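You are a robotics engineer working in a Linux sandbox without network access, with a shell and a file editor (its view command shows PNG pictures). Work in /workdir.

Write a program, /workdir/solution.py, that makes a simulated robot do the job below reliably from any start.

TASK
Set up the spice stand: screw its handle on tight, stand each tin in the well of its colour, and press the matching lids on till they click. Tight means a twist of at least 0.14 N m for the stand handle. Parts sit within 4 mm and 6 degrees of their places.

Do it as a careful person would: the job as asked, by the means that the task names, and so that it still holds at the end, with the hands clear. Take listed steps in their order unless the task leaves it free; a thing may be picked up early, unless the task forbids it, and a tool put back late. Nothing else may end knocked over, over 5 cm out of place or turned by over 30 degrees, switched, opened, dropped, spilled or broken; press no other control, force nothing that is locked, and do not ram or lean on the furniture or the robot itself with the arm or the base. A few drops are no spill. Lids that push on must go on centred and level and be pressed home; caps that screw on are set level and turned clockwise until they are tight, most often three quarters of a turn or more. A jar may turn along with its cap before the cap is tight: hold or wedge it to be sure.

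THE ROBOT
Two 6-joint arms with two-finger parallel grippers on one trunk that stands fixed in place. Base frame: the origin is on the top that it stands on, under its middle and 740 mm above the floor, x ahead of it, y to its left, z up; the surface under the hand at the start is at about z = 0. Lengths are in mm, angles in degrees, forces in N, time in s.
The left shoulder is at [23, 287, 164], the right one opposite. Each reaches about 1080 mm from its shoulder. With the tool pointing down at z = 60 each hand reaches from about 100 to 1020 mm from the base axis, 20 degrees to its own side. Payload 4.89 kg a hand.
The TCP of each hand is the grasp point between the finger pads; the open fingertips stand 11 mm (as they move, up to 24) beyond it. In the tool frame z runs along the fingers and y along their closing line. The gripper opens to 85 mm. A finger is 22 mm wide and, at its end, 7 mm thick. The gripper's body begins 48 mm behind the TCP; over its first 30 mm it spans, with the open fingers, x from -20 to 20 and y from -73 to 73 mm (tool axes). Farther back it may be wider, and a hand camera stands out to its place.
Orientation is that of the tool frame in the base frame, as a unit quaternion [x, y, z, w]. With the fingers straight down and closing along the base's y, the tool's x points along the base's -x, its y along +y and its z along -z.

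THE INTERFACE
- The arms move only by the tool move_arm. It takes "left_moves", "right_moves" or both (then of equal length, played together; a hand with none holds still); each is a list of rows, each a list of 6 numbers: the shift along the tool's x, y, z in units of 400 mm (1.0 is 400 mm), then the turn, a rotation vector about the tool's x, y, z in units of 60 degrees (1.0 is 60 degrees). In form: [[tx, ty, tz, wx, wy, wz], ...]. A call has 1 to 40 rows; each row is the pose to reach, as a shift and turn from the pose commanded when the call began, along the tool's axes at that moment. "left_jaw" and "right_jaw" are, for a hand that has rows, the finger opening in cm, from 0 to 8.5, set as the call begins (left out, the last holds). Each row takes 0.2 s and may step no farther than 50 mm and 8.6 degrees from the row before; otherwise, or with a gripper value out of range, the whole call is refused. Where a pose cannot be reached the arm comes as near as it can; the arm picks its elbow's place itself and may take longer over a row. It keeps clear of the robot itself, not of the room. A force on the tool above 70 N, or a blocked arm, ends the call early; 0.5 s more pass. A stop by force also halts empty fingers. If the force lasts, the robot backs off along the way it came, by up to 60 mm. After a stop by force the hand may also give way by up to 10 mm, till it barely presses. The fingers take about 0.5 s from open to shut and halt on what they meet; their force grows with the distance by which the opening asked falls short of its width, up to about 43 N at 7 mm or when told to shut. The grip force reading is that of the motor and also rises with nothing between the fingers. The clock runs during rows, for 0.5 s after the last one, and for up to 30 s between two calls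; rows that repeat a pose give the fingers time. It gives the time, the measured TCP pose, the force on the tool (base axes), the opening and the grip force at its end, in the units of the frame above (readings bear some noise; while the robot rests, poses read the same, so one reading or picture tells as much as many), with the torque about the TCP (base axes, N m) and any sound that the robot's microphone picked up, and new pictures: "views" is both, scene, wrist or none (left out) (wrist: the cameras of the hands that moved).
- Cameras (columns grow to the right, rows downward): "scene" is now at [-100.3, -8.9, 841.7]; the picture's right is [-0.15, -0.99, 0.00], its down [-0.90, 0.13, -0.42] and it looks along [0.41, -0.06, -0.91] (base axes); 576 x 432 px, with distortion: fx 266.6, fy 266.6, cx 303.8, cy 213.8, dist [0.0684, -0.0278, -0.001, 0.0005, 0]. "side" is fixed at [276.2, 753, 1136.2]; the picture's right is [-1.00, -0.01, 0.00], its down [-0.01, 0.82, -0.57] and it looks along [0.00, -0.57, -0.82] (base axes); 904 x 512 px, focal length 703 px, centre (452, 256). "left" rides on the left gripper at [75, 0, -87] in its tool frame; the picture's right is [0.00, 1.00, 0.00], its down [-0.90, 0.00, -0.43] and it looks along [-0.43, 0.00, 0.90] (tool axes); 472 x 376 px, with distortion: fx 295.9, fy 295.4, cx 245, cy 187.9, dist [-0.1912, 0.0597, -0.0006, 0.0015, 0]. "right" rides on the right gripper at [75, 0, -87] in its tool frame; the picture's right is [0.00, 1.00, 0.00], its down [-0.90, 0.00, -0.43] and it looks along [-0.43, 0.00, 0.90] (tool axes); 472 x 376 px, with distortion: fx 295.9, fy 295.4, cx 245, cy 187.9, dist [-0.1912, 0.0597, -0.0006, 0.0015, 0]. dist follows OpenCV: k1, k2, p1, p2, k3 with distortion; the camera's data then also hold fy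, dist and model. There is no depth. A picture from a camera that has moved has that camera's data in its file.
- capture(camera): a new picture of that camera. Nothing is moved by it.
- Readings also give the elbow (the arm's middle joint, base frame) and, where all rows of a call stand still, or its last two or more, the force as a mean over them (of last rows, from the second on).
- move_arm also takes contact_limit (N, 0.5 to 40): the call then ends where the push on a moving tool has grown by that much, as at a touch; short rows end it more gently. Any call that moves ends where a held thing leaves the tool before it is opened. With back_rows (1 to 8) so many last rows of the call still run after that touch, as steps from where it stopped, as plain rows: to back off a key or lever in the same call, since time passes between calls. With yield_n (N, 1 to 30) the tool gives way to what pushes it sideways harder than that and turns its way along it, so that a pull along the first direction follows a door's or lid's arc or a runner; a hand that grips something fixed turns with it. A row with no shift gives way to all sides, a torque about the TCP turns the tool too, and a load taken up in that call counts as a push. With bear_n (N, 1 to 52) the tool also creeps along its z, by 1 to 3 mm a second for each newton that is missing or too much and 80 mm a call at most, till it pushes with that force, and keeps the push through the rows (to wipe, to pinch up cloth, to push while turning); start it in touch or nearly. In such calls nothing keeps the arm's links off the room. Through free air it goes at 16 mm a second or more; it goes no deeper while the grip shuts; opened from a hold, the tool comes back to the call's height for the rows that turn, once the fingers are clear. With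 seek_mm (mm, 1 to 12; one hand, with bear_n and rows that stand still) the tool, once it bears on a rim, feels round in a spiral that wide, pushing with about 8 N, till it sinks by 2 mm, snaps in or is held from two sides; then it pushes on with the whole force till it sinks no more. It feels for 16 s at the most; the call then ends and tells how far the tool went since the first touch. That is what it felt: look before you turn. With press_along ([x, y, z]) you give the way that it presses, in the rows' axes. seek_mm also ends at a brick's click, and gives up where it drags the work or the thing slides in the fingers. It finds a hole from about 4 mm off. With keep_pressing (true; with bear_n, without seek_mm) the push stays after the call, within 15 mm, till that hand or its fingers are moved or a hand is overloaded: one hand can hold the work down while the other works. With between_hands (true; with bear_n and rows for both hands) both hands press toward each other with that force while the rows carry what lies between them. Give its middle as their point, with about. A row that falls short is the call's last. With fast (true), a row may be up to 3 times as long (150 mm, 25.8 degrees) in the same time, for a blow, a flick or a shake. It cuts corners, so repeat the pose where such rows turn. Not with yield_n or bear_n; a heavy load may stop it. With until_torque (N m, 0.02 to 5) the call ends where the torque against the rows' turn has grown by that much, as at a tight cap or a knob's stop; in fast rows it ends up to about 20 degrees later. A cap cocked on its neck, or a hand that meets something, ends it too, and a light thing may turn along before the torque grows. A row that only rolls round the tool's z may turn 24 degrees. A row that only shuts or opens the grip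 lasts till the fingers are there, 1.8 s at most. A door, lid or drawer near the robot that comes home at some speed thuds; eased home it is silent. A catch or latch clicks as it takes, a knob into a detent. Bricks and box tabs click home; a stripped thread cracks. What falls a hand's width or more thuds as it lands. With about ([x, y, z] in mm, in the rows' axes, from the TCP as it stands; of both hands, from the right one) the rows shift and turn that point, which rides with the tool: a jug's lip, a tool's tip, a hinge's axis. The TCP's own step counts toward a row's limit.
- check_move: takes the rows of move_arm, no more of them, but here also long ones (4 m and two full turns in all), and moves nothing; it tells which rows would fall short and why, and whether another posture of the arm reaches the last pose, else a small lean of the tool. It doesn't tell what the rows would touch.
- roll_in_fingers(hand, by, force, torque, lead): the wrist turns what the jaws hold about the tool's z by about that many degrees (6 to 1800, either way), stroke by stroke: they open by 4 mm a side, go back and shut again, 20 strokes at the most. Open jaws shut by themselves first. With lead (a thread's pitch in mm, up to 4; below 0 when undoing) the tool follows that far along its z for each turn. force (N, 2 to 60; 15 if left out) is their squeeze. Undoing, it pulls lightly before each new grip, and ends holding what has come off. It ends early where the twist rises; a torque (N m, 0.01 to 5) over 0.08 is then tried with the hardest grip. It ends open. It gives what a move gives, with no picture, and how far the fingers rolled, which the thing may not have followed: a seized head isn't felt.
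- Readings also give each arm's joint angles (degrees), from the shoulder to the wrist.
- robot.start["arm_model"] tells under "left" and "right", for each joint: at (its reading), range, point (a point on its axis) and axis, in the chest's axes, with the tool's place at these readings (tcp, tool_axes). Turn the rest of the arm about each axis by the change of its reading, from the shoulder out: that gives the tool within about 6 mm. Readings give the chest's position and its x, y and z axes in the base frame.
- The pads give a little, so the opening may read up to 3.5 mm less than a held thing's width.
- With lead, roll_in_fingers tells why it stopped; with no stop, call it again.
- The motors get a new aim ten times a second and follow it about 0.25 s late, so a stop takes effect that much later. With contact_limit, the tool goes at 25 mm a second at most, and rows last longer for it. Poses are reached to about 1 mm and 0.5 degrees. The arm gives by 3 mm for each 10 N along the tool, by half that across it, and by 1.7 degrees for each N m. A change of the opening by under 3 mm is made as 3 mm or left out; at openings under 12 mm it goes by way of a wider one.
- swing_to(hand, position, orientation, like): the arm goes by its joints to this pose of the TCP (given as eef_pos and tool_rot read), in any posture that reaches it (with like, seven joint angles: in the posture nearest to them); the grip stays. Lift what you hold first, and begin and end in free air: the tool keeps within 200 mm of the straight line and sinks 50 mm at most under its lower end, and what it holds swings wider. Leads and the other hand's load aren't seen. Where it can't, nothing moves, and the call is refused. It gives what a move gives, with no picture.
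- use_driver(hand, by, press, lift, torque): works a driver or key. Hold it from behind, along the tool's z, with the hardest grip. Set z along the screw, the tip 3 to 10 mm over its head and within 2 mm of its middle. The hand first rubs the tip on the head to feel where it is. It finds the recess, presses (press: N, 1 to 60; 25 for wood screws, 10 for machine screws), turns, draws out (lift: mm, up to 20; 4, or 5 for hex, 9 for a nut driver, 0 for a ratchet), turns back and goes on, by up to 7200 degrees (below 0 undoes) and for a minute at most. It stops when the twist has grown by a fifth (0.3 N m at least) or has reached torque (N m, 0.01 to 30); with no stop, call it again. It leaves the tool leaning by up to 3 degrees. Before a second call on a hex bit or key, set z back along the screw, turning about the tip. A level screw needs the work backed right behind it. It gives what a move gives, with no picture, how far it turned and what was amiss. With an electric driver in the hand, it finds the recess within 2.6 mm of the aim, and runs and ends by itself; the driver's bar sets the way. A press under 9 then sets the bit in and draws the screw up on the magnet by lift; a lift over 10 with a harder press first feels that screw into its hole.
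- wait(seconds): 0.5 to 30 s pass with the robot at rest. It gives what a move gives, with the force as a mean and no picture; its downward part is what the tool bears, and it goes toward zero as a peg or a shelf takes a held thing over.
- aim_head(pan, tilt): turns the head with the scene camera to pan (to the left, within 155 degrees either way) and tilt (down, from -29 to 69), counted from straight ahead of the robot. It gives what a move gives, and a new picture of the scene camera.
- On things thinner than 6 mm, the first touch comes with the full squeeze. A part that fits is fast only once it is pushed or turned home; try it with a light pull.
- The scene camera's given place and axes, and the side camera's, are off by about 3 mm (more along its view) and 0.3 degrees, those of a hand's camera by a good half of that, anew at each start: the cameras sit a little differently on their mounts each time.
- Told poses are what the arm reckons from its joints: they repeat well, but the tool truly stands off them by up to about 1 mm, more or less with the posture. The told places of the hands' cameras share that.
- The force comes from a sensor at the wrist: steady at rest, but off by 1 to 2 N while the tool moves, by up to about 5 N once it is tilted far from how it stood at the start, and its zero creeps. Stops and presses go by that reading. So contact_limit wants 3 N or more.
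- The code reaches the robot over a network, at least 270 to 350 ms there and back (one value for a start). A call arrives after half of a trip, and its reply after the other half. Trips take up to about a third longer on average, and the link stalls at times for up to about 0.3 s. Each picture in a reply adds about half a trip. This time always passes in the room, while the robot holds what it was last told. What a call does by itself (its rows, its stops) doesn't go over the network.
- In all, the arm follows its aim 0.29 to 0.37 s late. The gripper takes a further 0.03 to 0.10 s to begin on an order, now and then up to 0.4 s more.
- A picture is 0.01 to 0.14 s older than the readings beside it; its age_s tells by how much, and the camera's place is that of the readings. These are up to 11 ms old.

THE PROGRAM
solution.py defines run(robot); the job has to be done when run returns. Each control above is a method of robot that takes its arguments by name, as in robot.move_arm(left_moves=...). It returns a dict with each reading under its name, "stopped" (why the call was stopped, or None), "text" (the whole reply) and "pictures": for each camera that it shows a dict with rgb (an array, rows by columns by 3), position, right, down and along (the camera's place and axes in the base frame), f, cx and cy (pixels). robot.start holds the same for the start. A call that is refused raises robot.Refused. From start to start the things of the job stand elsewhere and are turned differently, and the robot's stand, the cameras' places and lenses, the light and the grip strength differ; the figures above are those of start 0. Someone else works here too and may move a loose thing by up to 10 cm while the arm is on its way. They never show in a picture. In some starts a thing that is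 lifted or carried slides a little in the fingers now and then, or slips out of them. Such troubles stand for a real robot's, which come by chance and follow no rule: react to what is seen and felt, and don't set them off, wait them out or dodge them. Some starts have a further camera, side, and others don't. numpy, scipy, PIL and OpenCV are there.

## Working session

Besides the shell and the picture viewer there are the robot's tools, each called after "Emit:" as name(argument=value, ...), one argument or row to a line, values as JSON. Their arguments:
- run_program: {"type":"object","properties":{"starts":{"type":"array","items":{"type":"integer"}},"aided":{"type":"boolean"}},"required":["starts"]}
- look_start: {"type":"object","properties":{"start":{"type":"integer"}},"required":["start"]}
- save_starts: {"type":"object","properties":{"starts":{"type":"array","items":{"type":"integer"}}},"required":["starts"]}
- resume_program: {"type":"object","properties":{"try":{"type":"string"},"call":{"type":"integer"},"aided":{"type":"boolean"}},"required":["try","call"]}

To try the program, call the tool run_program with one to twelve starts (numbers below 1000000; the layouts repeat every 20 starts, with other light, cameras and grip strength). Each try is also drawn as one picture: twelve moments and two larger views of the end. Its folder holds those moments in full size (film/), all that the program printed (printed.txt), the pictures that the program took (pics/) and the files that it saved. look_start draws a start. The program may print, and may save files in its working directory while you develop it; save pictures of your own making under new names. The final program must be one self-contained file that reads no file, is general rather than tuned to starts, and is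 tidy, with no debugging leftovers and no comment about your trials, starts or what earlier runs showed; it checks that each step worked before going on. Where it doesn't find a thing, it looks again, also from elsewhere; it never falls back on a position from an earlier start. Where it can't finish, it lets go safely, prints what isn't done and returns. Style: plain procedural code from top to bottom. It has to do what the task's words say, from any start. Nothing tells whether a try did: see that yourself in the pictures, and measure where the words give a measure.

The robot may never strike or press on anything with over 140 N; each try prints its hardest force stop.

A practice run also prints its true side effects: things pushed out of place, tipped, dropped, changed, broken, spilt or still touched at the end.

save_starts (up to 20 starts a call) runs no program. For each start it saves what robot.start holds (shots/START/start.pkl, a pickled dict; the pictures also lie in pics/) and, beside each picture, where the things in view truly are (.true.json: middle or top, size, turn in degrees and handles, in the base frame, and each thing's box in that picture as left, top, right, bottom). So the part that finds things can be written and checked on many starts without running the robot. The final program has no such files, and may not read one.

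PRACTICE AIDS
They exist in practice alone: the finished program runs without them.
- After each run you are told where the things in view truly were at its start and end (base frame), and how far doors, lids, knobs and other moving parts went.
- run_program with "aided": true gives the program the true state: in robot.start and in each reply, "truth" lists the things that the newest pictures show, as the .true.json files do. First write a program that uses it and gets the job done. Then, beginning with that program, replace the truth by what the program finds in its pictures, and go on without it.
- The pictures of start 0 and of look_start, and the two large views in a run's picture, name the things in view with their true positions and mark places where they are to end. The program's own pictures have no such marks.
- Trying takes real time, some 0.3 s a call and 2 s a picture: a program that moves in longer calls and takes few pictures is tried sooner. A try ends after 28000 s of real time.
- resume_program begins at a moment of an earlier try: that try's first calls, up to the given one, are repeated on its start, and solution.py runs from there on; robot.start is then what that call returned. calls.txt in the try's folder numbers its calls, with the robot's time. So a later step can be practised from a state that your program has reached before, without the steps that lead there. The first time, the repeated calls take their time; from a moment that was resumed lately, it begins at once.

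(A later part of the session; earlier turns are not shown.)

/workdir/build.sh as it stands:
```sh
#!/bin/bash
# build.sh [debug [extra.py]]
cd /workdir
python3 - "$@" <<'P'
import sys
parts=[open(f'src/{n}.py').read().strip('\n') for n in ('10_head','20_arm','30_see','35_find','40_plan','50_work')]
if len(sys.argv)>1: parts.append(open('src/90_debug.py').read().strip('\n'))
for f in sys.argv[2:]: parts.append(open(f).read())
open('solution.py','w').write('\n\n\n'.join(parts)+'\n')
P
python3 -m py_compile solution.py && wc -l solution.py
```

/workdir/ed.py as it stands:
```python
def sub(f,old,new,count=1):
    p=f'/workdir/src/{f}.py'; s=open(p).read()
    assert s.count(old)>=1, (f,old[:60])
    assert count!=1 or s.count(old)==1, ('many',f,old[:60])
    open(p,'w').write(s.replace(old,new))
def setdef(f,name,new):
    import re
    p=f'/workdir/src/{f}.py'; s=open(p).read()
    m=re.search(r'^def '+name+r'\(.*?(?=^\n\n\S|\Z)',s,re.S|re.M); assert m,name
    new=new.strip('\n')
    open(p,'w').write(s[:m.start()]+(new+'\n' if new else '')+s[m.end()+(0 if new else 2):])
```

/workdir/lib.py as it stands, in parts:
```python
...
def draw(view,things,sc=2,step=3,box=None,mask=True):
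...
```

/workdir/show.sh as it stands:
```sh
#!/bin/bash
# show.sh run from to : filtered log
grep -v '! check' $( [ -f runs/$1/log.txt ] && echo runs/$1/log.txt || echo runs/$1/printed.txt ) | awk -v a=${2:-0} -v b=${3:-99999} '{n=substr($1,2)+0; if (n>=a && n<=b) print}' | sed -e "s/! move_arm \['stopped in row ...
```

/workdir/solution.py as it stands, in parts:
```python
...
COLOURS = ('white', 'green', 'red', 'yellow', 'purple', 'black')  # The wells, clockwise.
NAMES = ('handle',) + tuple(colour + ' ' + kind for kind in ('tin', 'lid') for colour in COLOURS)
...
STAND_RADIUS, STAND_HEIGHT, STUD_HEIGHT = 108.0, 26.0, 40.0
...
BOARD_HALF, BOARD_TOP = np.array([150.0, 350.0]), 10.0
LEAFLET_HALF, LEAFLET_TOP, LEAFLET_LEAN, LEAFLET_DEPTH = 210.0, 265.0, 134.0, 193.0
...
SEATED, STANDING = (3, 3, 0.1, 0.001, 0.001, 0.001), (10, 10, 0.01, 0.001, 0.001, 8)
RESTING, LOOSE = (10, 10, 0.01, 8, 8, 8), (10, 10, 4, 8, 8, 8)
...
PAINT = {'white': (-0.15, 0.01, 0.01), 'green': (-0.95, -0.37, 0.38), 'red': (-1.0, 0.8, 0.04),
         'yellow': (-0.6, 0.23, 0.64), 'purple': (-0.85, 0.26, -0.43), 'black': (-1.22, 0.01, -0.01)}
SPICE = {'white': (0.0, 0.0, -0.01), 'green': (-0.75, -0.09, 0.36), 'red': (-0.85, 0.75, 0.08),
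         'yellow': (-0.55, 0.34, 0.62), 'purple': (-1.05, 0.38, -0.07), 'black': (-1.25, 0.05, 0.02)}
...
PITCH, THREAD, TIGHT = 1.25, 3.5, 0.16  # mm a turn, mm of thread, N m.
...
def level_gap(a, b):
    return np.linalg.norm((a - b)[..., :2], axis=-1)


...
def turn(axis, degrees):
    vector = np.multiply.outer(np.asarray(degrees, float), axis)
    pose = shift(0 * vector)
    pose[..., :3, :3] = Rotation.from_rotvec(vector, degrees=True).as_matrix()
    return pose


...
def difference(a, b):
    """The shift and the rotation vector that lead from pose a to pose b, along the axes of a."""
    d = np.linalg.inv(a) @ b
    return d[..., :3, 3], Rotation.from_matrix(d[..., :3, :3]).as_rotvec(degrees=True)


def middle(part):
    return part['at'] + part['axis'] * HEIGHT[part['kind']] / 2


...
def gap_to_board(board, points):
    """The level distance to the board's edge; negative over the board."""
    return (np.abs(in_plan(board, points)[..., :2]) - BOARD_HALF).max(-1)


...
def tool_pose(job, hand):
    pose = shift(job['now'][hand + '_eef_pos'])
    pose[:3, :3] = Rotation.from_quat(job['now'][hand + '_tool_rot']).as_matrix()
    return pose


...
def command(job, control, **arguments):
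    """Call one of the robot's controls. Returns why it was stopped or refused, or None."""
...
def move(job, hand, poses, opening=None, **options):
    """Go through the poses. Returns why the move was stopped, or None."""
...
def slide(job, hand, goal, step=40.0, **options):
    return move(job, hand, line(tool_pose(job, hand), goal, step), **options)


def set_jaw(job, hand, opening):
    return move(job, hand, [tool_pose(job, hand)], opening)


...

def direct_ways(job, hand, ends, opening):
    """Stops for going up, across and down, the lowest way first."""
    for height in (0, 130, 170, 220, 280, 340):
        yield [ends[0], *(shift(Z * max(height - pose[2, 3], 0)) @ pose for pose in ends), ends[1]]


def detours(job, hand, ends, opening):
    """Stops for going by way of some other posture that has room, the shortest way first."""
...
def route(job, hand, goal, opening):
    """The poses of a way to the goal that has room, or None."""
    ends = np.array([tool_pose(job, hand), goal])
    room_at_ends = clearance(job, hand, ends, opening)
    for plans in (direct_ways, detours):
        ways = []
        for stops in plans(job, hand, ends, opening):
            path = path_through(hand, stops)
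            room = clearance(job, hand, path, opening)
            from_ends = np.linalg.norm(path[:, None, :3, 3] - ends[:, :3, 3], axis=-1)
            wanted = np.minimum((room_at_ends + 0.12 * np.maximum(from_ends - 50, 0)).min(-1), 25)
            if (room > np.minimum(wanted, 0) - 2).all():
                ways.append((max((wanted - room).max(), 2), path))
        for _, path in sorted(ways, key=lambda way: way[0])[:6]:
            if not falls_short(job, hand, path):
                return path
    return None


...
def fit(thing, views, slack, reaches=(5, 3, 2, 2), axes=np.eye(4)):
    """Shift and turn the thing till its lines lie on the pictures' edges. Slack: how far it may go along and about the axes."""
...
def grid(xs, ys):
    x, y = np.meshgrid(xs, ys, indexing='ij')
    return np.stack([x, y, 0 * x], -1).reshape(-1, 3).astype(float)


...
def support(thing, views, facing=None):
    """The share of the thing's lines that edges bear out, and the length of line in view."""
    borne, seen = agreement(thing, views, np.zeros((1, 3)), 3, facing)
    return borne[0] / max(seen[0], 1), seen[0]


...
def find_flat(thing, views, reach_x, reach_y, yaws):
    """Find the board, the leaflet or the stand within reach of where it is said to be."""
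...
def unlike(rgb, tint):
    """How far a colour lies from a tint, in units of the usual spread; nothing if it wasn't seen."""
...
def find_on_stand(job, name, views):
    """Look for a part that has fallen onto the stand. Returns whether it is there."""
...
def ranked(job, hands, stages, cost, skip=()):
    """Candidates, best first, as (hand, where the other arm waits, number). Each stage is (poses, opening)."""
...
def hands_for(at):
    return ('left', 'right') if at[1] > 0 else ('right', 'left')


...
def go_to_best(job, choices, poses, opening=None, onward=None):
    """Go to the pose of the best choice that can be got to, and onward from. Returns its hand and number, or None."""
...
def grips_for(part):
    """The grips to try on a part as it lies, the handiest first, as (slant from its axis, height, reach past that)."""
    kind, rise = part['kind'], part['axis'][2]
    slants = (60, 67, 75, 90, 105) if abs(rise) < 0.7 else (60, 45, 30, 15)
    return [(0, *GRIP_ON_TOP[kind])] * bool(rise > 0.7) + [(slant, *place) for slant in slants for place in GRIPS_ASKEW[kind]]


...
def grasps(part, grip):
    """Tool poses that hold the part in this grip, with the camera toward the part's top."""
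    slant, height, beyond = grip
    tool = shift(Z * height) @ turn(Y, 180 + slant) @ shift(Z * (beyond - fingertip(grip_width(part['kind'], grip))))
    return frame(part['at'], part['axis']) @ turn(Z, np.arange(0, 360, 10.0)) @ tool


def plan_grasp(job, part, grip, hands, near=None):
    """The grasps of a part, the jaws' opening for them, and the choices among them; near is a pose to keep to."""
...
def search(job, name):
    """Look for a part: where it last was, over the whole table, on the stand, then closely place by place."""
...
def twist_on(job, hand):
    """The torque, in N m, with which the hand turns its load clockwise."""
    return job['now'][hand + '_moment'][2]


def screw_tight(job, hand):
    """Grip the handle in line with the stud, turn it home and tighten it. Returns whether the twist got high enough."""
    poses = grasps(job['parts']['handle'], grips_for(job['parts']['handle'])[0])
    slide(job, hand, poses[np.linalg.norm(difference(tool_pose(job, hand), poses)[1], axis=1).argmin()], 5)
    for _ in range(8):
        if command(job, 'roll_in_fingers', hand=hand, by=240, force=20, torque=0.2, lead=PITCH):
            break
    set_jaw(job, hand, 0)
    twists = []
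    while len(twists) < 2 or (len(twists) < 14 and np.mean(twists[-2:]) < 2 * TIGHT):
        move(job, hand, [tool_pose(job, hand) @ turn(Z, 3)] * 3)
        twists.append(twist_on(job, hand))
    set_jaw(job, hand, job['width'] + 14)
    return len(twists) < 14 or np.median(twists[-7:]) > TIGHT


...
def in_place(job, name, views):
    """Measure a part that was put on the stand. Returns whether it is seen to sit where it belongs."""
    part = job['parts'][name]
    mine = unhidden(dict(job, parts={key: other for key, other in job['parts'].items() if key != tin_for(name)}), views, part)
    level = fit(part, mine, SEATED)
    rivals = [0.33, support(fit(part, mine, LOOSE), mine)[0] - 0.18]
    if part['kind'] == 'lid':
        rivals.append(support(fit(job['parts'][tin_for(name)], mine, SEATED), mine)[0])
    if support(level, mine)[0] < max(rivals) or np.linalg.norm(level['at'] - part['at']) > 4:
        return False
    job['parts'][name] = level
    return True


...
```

```bash
cd /workdir && ./show.sh 034_start103 156 182 | cut -c1-150 | head -12; grep -h 'out of reach' runs/034_start103/log.txt runs/034_start105/log.txt | cut -c1-330; ./show.sh 034_start105 101 150 | cut -c1-130 | grep -v '! move'; ./show.sh 034_start99 108 150 | cut -c1-130
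```

```text
[156 337s] in place handle True [314.9,17.9,83.0] tilt 0 0.46 true [315.0,16.0,83.0] 0
[156 337s] == put_on handle True
[162 346s] examine white tin True [252.8,308.5,36.0] tilt 0,0.61 true [253.0,309.0,36.0] 0
[164 348s] examine white tin True [252.7,308.5,36.0] tilt 0,0.6 true [253.0,309.0,36.0] 0
[168 356s] ! move_arm ["left hand out of reach,approached as far as the arm can: row 1 row 1: the arm would meet the robots body; short by 6.0 mm and 
[169 356s] pick white tin 60 left 45.6 28
[178 369s] set down [324. 535. 63.]
[182 374s] examine white tin True [324.6,473.6,26.0] tilt 0,0.71 true [325.0,474.0,26.0] 0
[168 356s]    ! move_arm ["left hand out of reach, approached as far as the arm can: row 1 (row 1: the arm would meet the robot's body; short by 6.0 mm and 0.0 degrees)"] [255.6, 316.6, 67.2] F [-1.9, 1.7, -1.2] Mz 0.27 w 45.6
[111 272s]    ! move_arm ["right hand out of reach, approached as far as the arm can: row 7 (row 7: the arm would meet the robot's body; short by 4.0 mm and 0.0 degrees)"] [153.6, 308.7, 35.1] F [-2.4, 3.4, -0.9] Mz 0.41 w 63.9
[101 255s] in place handle True [312.9,2.0,83.0] tilt 0 0.6 true [312.0,2.0,83.0] 0
[101 255s] == put_on handle True
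[107 265s] examine white tin True [141.1,308.4,26.0] tilt 0,0.55 true [140.0,308.0,26.0] 0
[109 267s] examine white tin True [141.3,308.8,26.0] tilt 0,0.57 true [140.0,308.0,26.0] 0
[112 273s] pick white tin 60 FAILED 28.8 28
[114 273s] NO ROUTE left [296. 192. 330.] [ 56. 823. 290.]
[120 287s] pick white tin 60 FAILED 28.8 28
[124 295s] examine white tin True [139.7,308.9,26.0] tilt 0,0.49 true [140.0,308.0,26.0] 0
[126 297s] examine white tin True [139.7,309.0,26.0] tilt 0,0.49 true [140.0,308.0,26.0] 0
[131 304s] pick white tin 60 left 45.9 40
[140 318s] set down [383. 496. 75.]
[144 322s] examine white tin True [325.2,474.8,26.0] tilt 0,0.67 true [326.0,475.0,26.0] 0
[146 324s] examine white tin True [325.1,474.7,26.0] tilt 0,0.66 true [326.0,475.0,26.0] 0
[108 261s] examine white tin True [279.6,451.6,23.0] tilt 90,0.63 true [280.0,451.0,23.0] 90
[113 270s] pick white tin 60 left 45.2 28
[119 270s] NO ROUTE left [281. 458. 61.] [299. 383. 67.]
[127 275s] NO ROUTE left [281. 458. 61.] [299. 383. 67.]
[135 281s] NO ROUTE left [280. 458. 61.] [299. 383. 67.]
[143 294s] set down [325. 586. 84.]
[147 297s] examine white tin True [324.5,550.2,23.0] tilt 90,0.65 true [325.0,550.0,23.0] 90
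[147 297s] NAMING 0 1 missing [white lid]
[149 299s] examine white tin True [324.6,549.9,23.0] tilt 90,0.64 true [325.0,550.0,23.0] 90
[149 299s] NAMING 0 1 missing [white lid]
```

```bash
cd /workdir && cp -r src src_034 && cat > e17.py <<'E'
exec(open('ed.py').read())
setdef('50_work','screw_tight','''
def tighten(job, hand):
    """Turn the handle on in small steps with a hard grip, then let go. Returns whether the twist got high enough."""
    set_jaw(job, hand, 0)
    twists = []
    while len(twists) < 2 or (len(twists) < 14 and np.mean(twists[-2:]) < 2 * TIGHT):
        move(job, hand, [tool_pose(job, hand) @ turn(Z, 3)] * 3)
        twists.append(twist_on(job, hand))
    set_jaw(job, hand, job['width'] + 14)
    return len(twists) < 14 or np.median(twists[-7:]) > TIGHT


def screw_tight(job, hand):
    """Grip the handle in line with the stud, roll it home and tighten it. Returns whether it got tight."""
    poses = grasps(job['parts']['handle'], grips_for(job['parts']['handle'])[0])
    grasp = poses[np.linalg.norm(difference(tool_pose(job, hand), poses)[1], axis=1).argmin()]
    for _ in range(3):
        slide(job, hand, grasp, 5)
        for _ in range(8):
            if command(job, 'roll_in_fingers', hand=hand, by=240, force=20, torque=0.2, lead=PITCH):
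                break
        if tighten(job, hand):
            return True
    return False
''')
sub('50_work',"    rivals = [0.33, support(fit(part, mine, LOOSE), mine)[0] - 0.18]\n","    least = 0.2 if name == 'handle' else 0.33  # Wood on wood shows only a faint outline.\n    rivals = [least, support(fit(part, mine, LOOSE), mine)[0] - 0.18]\n")
E
python3 e17.py && ./build.sh && python3 - <<'E'
import ast,re
s=open('/workdir/solution.py').read(); t=ast.parse(s)
names=[n.id for n in ast.walk(t) if isinstance(n,ast.Name) and isinstance(n.ctx,ast.Load)]
tops=[]
for n in t.body:
    if isinstance(n,ast.FunctionDef): tops.append(n.name)
    if isinstance(n,ast.Assign): tops+=[x.id for x in ast.walk(n.targets[0]) if isinstance(x,ast.Name)]
print('unused',[n for n in tops if n not in names]); print('dups',{n for n in tops if tops.count(n)>1})
for f in t.body:
    if isinstance(f,ast.FunctionDef):
        ld={n.id for n in ast.walk(f) if isinstance(n,ast.Name) and isinstance(n.ctx,ast.Load)}
        st={n.id for n in ast.walk(f) if isinstance(n,ast.Name) and isinstance(n.ctx,ast.Store)}|{a.arg for a in f.args.args}
        u=st-ld-{'_'}
        if u: print(f.name,'unused',u)
        sh=st&set(tops)
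        if sh: print(f.name,'shadows',sh)
L=s.split('\n')
import collections
print(collections.Counter(min(len(l)//10*10,150) for l in L if len(l)>=120))
for i,l in enumerate(L):
    if len(l)>135: print(i+1,len(l),l.strip()[:200])
print([l for l in L if re.search(r'print|open\(|pickle|truth',l)])
E
```

```text
1836 solution.py
unused ['run']
dups set()
direct_ways unused {'opening', 'hand', 'job'}
Counter({120: 42, 130: 11, 140: 6, 150: 1})
458 136 between = joints[0] + draw.random((600, 1)) * (joints[1] - joints[0]) + draw.normal(0, (0.5, 0.4, 0.4, 0.4, 0.3, 0.4), (600, 6))
860 151 if points[:, 2].min() < 3 and (points[over, 2] < BOARD_TOP + 3).any() and gap_to_board(job['board'], middle(tilted)) > -3 - 50 * (not upright):
914 144 leaflet = np.array([(x, y, z) for x, z in ((0, 0), (LEAFLET_LEAN, LEAFLET_TOP), (LEAFLET_DEPTH, 0)) for y in (-LEAFLET_HALF, LEAFLET_HALF)])
1005 145 rivals = [support(fit(other, views, SEATED), views)[0] for other in job['parts'].values() if level_gap(middle(other), middle(part)) < 15]
1046 138 return np.array([weight * unlike(band, PAINT[colour]) + (1 - weight) * min(unlike(face, SPICE[colour]), steel) for colour in COLOURS])
1146 146 stand = find_flat({'kind': 'stand', 'at': near, 'wells': wells}, views, reach, reach, np.arange(0, 60 if len(set(wells)) == 1 else 360, 12.0))
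1267 137 return next((grip for grip in grips_for(part) if grip not in failed and plan_grasp(job, part, grip, hands_for(part['at']))[2]), None)
1398 144 return name in job['parts'] or (bool(views) and level_gap(spot, job['stand']['at']) < STAND_RADIUS + 50 and find_on_stand(job, name, views))
1410 144 spots = sorted(grid((180, 400, 560), np.arange(-560, 561, 225)) + stand * Y, key=lambda spot: level_gap(spot, job['last'].get(name, stand)))
1569 141 arrived = go_to_best(job, ranked(job, hands_for(top), stages, np.abs(leans[:, 1:]) @ (0.1, 0.5), [name]), stages[-1][0], 0, stages[1][0])
["    print('Not done: ' + ', '.join(name for name in NAMES if name not in done) if len(done) < len(NAMES) else 'All done.')"]
```

```bash
cd /workdir && cat > e18.py <<'E'
exec(open('ed.py').read())
sub('20_arm',"def direct_ways(job, hand, ends, opening):","def direct_ways(ends):")
sub('20_arm',"for plans in (direct_ways, detours):","for plans in (direct_ways(ends), detours(job, hand, ends, opening)):")
sub('20_arm',"for stops in plans(job, hand, ends, opening):","for stops in plans:")
sub('20_arm',"""        between = joints[0] + draw.random((600, 1)) * (joints[1] - joints[0]) + draw.normal(0, (0.5, 0.4, 0.4, 0.4, 0.3, 0.4), (600, 6))
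""","""        between = joints[0] + draw.random((600, 1)) * (joints[1] - joints[0])
        between += draw.normal(0, (0.5, 0.4, 0.4, 0.4, 0.3, 0.4), (600, 6))
""")
sub('35_find',"""        if points[:, 2].min() < 3 and (points[over, 2] < BOARD_TOP + 3).any() and gap_to_board(job['board'], middle(tilted)) > -3 - 50 * (not upright):
""","""        on_both = points[:, 2].min() < 3 and (points[over, 2] < BOARD_TOP + 3).any()
        if on_both and gap_to_board(job['board'], middle(tilted)) > (-3 if upright else -53):
""")
sub('35_find',"""    leaflet = np.array([(x, y, z) for x, z in ((0, 0), (LEAFLET_LEAN, LEAFLET_TOP), (LEAFLET_DEPTH, 0)) for y in (-LEAFLET_HALF, LEAFLET_HALF)])
""","""    profile = (0, 0), (LEAFLET_LEAN, LEAFLET_TOP), (LEAFLET_DEPTH, 0)
    leaflet = np.array([(x, y, z) for x, z in profile for y in (-LEAFLET_HALF, LEAFLET_HALF)])
""")
sub('35_find',"""        rivals = [support(fit(other, views, SEATED), views)[0] for other in job['parts'].values() if level_gap(middle(other), middle(part)) < 15]
""","""        others = [other for other in job['parts'].values() if level_gap(middle(other), middle(part)) < 15]
        rivals = [support(fit(other, views, SEATED), views)[0] for other in others]
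""")
sub('35_find',"""    return np.array([weight * unlike(band, PAINT[colour]) + (1 - weight) * min(unlike(face, SPICE[colour]), steel) for colour in COLOURS])
""","""    return np.array([weight * unlike(band, PAINT[colour]) + (1 - weight) * min(unlike(face, SPICE[colour]), steel)
                     for colour in COLOURS])
""")
sub('35_find',"""    stand = find_flat({'kind': 'stand', 'at': near, 'wells': wells}, views, reach, reach, np.arange(0, 60 if len(set(wells)) == 1 else 360, 12.0))
""","""    yaws = np.arange(0, 60 if len(set(wells)) == 1 else 360, 12.0)
    stand = find_flat({'kind': 'stand', 'at': near, 'wells': wells}, views, reach, reach, yaws)
""")
sub('40_plan',"""    return next((grip for grip in grips_for(part) if grip not in failed and plan_grasp(job, part, grip, hands_for(part['at']))[2]), None)
""","""    grips = [grip for grip in grips_for(part) if grip not in failed]
    return next((grip for grip in grips if plan_grasp(job, part, grip, hands_for(part['at']))[2]), None)
""")
sub('50_work',"""    return name in job['parts'] or (bool(views) and level_gap(spot, job['stand']['at']) < STAND_RADIUS + 50 and find_on_stand(job, name, views))
""","""    by_stand = bool(views) and level_gap(spot, job['stand']['at']) < STAND_RADIUS + 50
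    return name in job['parts'] or (by_stand and find_on_stand(job, name, views))
""")
sub('50_work',"""    spots = sorted(grid((180, 400, 560), np.arange(-560, 561, 225)) + stand * Y, key=lambda spot: level_gap(spot, job['last'].get(name, stand)))
""","""    spots = grid((180, 400, 560), np.arange(-560, 561, 225)) + stand * Y
    spots = spots[np.argsort(level_gap(spots, job['last'].get(name, stand)))]
""")
sub('50_work',"""    arrived = go_to_best(job, ranked(job, hands_for(top), stages, np.abs(leans[:, 1:]) @ (0.1, 0.5), [name]), stages[-1][0], 0, stages[1][0])
""","""    choices = ranked(job, hands_for(top), stages, np.abs(leans[:, 1:]) @ (0.1, 0.5), [name])
    arrived = go_to_best(job, choices, stages[-1][0], 0, stages[1][0])
""")
sub('50_work',"""    print('Not done: ' + ', '.join(name for name in NAMES if name not in done) if len(done) < len(NAMES) else 'All done.')
""","""    undone = [name for name in NAMES if name not in done]
    print('Not done: ' + ', '.join(undone) if undone else 'All done.')
""")
E
python3 e18.py && ./build.sh && awk 'length>126{print FNR": "$0}' solution.py; grep -n '#' solution.py | grep -v -- '-----' | cut -c1-150
```

```text
1847 solution.py
284:     points = np.vstack([ring * (r - 2) + Z * np.clip(h, 2, HEIGHT[part['kind']] - 2) for h, r in OUTLINE[part['kind']][[0, -1]]])
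305:     post = [rod((0, 0, 0), (0, 0, 70), 56, 8), rod((-70, 0, 105), (60, 0, 105), 0, 45), rod((-10, 0, 110), (-160, 0, 850), 0, 45)]
344:         above = np.minimum(z, np.maximum(z - BOARD_TOP, gap_to_board(job['board'], points))) - radii * np.where(radii > 12, 1.2, 1)
495:     """Take the hand over to the goal, unless it couldn't go on from there to the onward pose. Returns whether it got there."""
585:     width = np.where(facing < 0, 1, np.minimum(facing * np.hypot(np.diff(r), np.diff(h))[:, None] * 100 / np.linalg.norm(eye), 1))
694:     """Shift and turn the thing till its lines lie on the pictures' edges. Slack: how far it may go along and about the axes."""
713:             rows.append(np.c_[levers(points, across, scale, shift(stand['at'])), -levers(points, across, scale, view['pose'])])
854:     uneven = (upright and 5 < overhang < RADIUS[part['kind']] - 5) or level_gap(middle(level), job['stand']['at']) < STAND_RADIUS
950:     area = cv2.morphologyEx(((green > 0.35) & (gap_to_board(job['board'], cells) > 0)).astype(np.uint8), cv2.MORPH_CLOSE, disc(16))
1279:     things = fixed_rods(job) + stand_rods(job) + [r for name, part in job['parts'].items() if name != skip for r in part_rods(part)]
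1426:     stand = fit(dict(job['stand'], wells=wells_of(job)), bare, (3, 3, 0.01, 0.001, 0.001, 3 if 'well' in wells_of(job) else 0.001))
1574:     leans = np.array([(yaw, roll, pitch) for yaw in (0, 180) for roll in (0, -20, 20, -35, 35) for pitch in (0, -12, 12)], float)
1595:     """Free a part that no grip fits: let the fingers nearer to the soft napkin, move a neighbour away, or draw the part clear."""
1601:     gaps = {other: level_gap(middle(part), middle(job['parts'][other])) for other in job['parts'].keys() - job['placed'] - {name}}
1820:     """The next part in the task's order that can still be fitted, or None; a stubborn one waits for the others of its kind."""
12:COLOURS = ('white', 'green', 'red', 'yellow', 'purple', 'black')  # The wells, clockwise.
15:# The parts: outlines as (height, radius).
28:# What the cameras see of round things: sections from the foot's middle over the side to the top's middle,
29:# as (height, radius, whether a line shows there: 1 all round, 2 on the near side alone).
42:# How far a fit may take a thing along and about the x, y and z axes.
46:CELL = 4  # The side of a cell in maps of the table.
47:FLATTEST = 64  # How far from straight down a line of sight may lean in a search.
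48:# Tints as (log of brightness against the board, redness, yellowness), and how much they vary with the light.
53:STEEL = ((-1.05, 0.19, 0.13), (-0.7, 0.03, 0.02))  # A tin's bottom mirrors the table or the board.
56:# Grips as (height on the part, how far the fingertips reach past it): along the part's axis, and slanted to it.
59:# How far a part goes in after passing the rim of its well, its tin or the stud.
61:BEAD = 1.4  # How much higher a lid sits before it clicks.
62:PITCH, THREAD, TIGHT = 1.25, 3.5, 0.16  # mm a turn, mm of thread, N m.
64:# The robot.
71:# Places (x, y to the hand's side, z) and pitches of a hand's camera for the first look at the table.
74:# Where an idle arm waits: (heading, reach, height).
1781:    least = 0.2 if name == 'handle' else 0.33  # Wood on wood shows only a faint outline.
```

```bash
cd /workdir && ./build.sh && wc -l solution.py && python3 -m py_compile solution.py && grep -n "open(\|truth\|pickle" solution.py | head
```

```text
1847 solution.py
1847 solution.py
```

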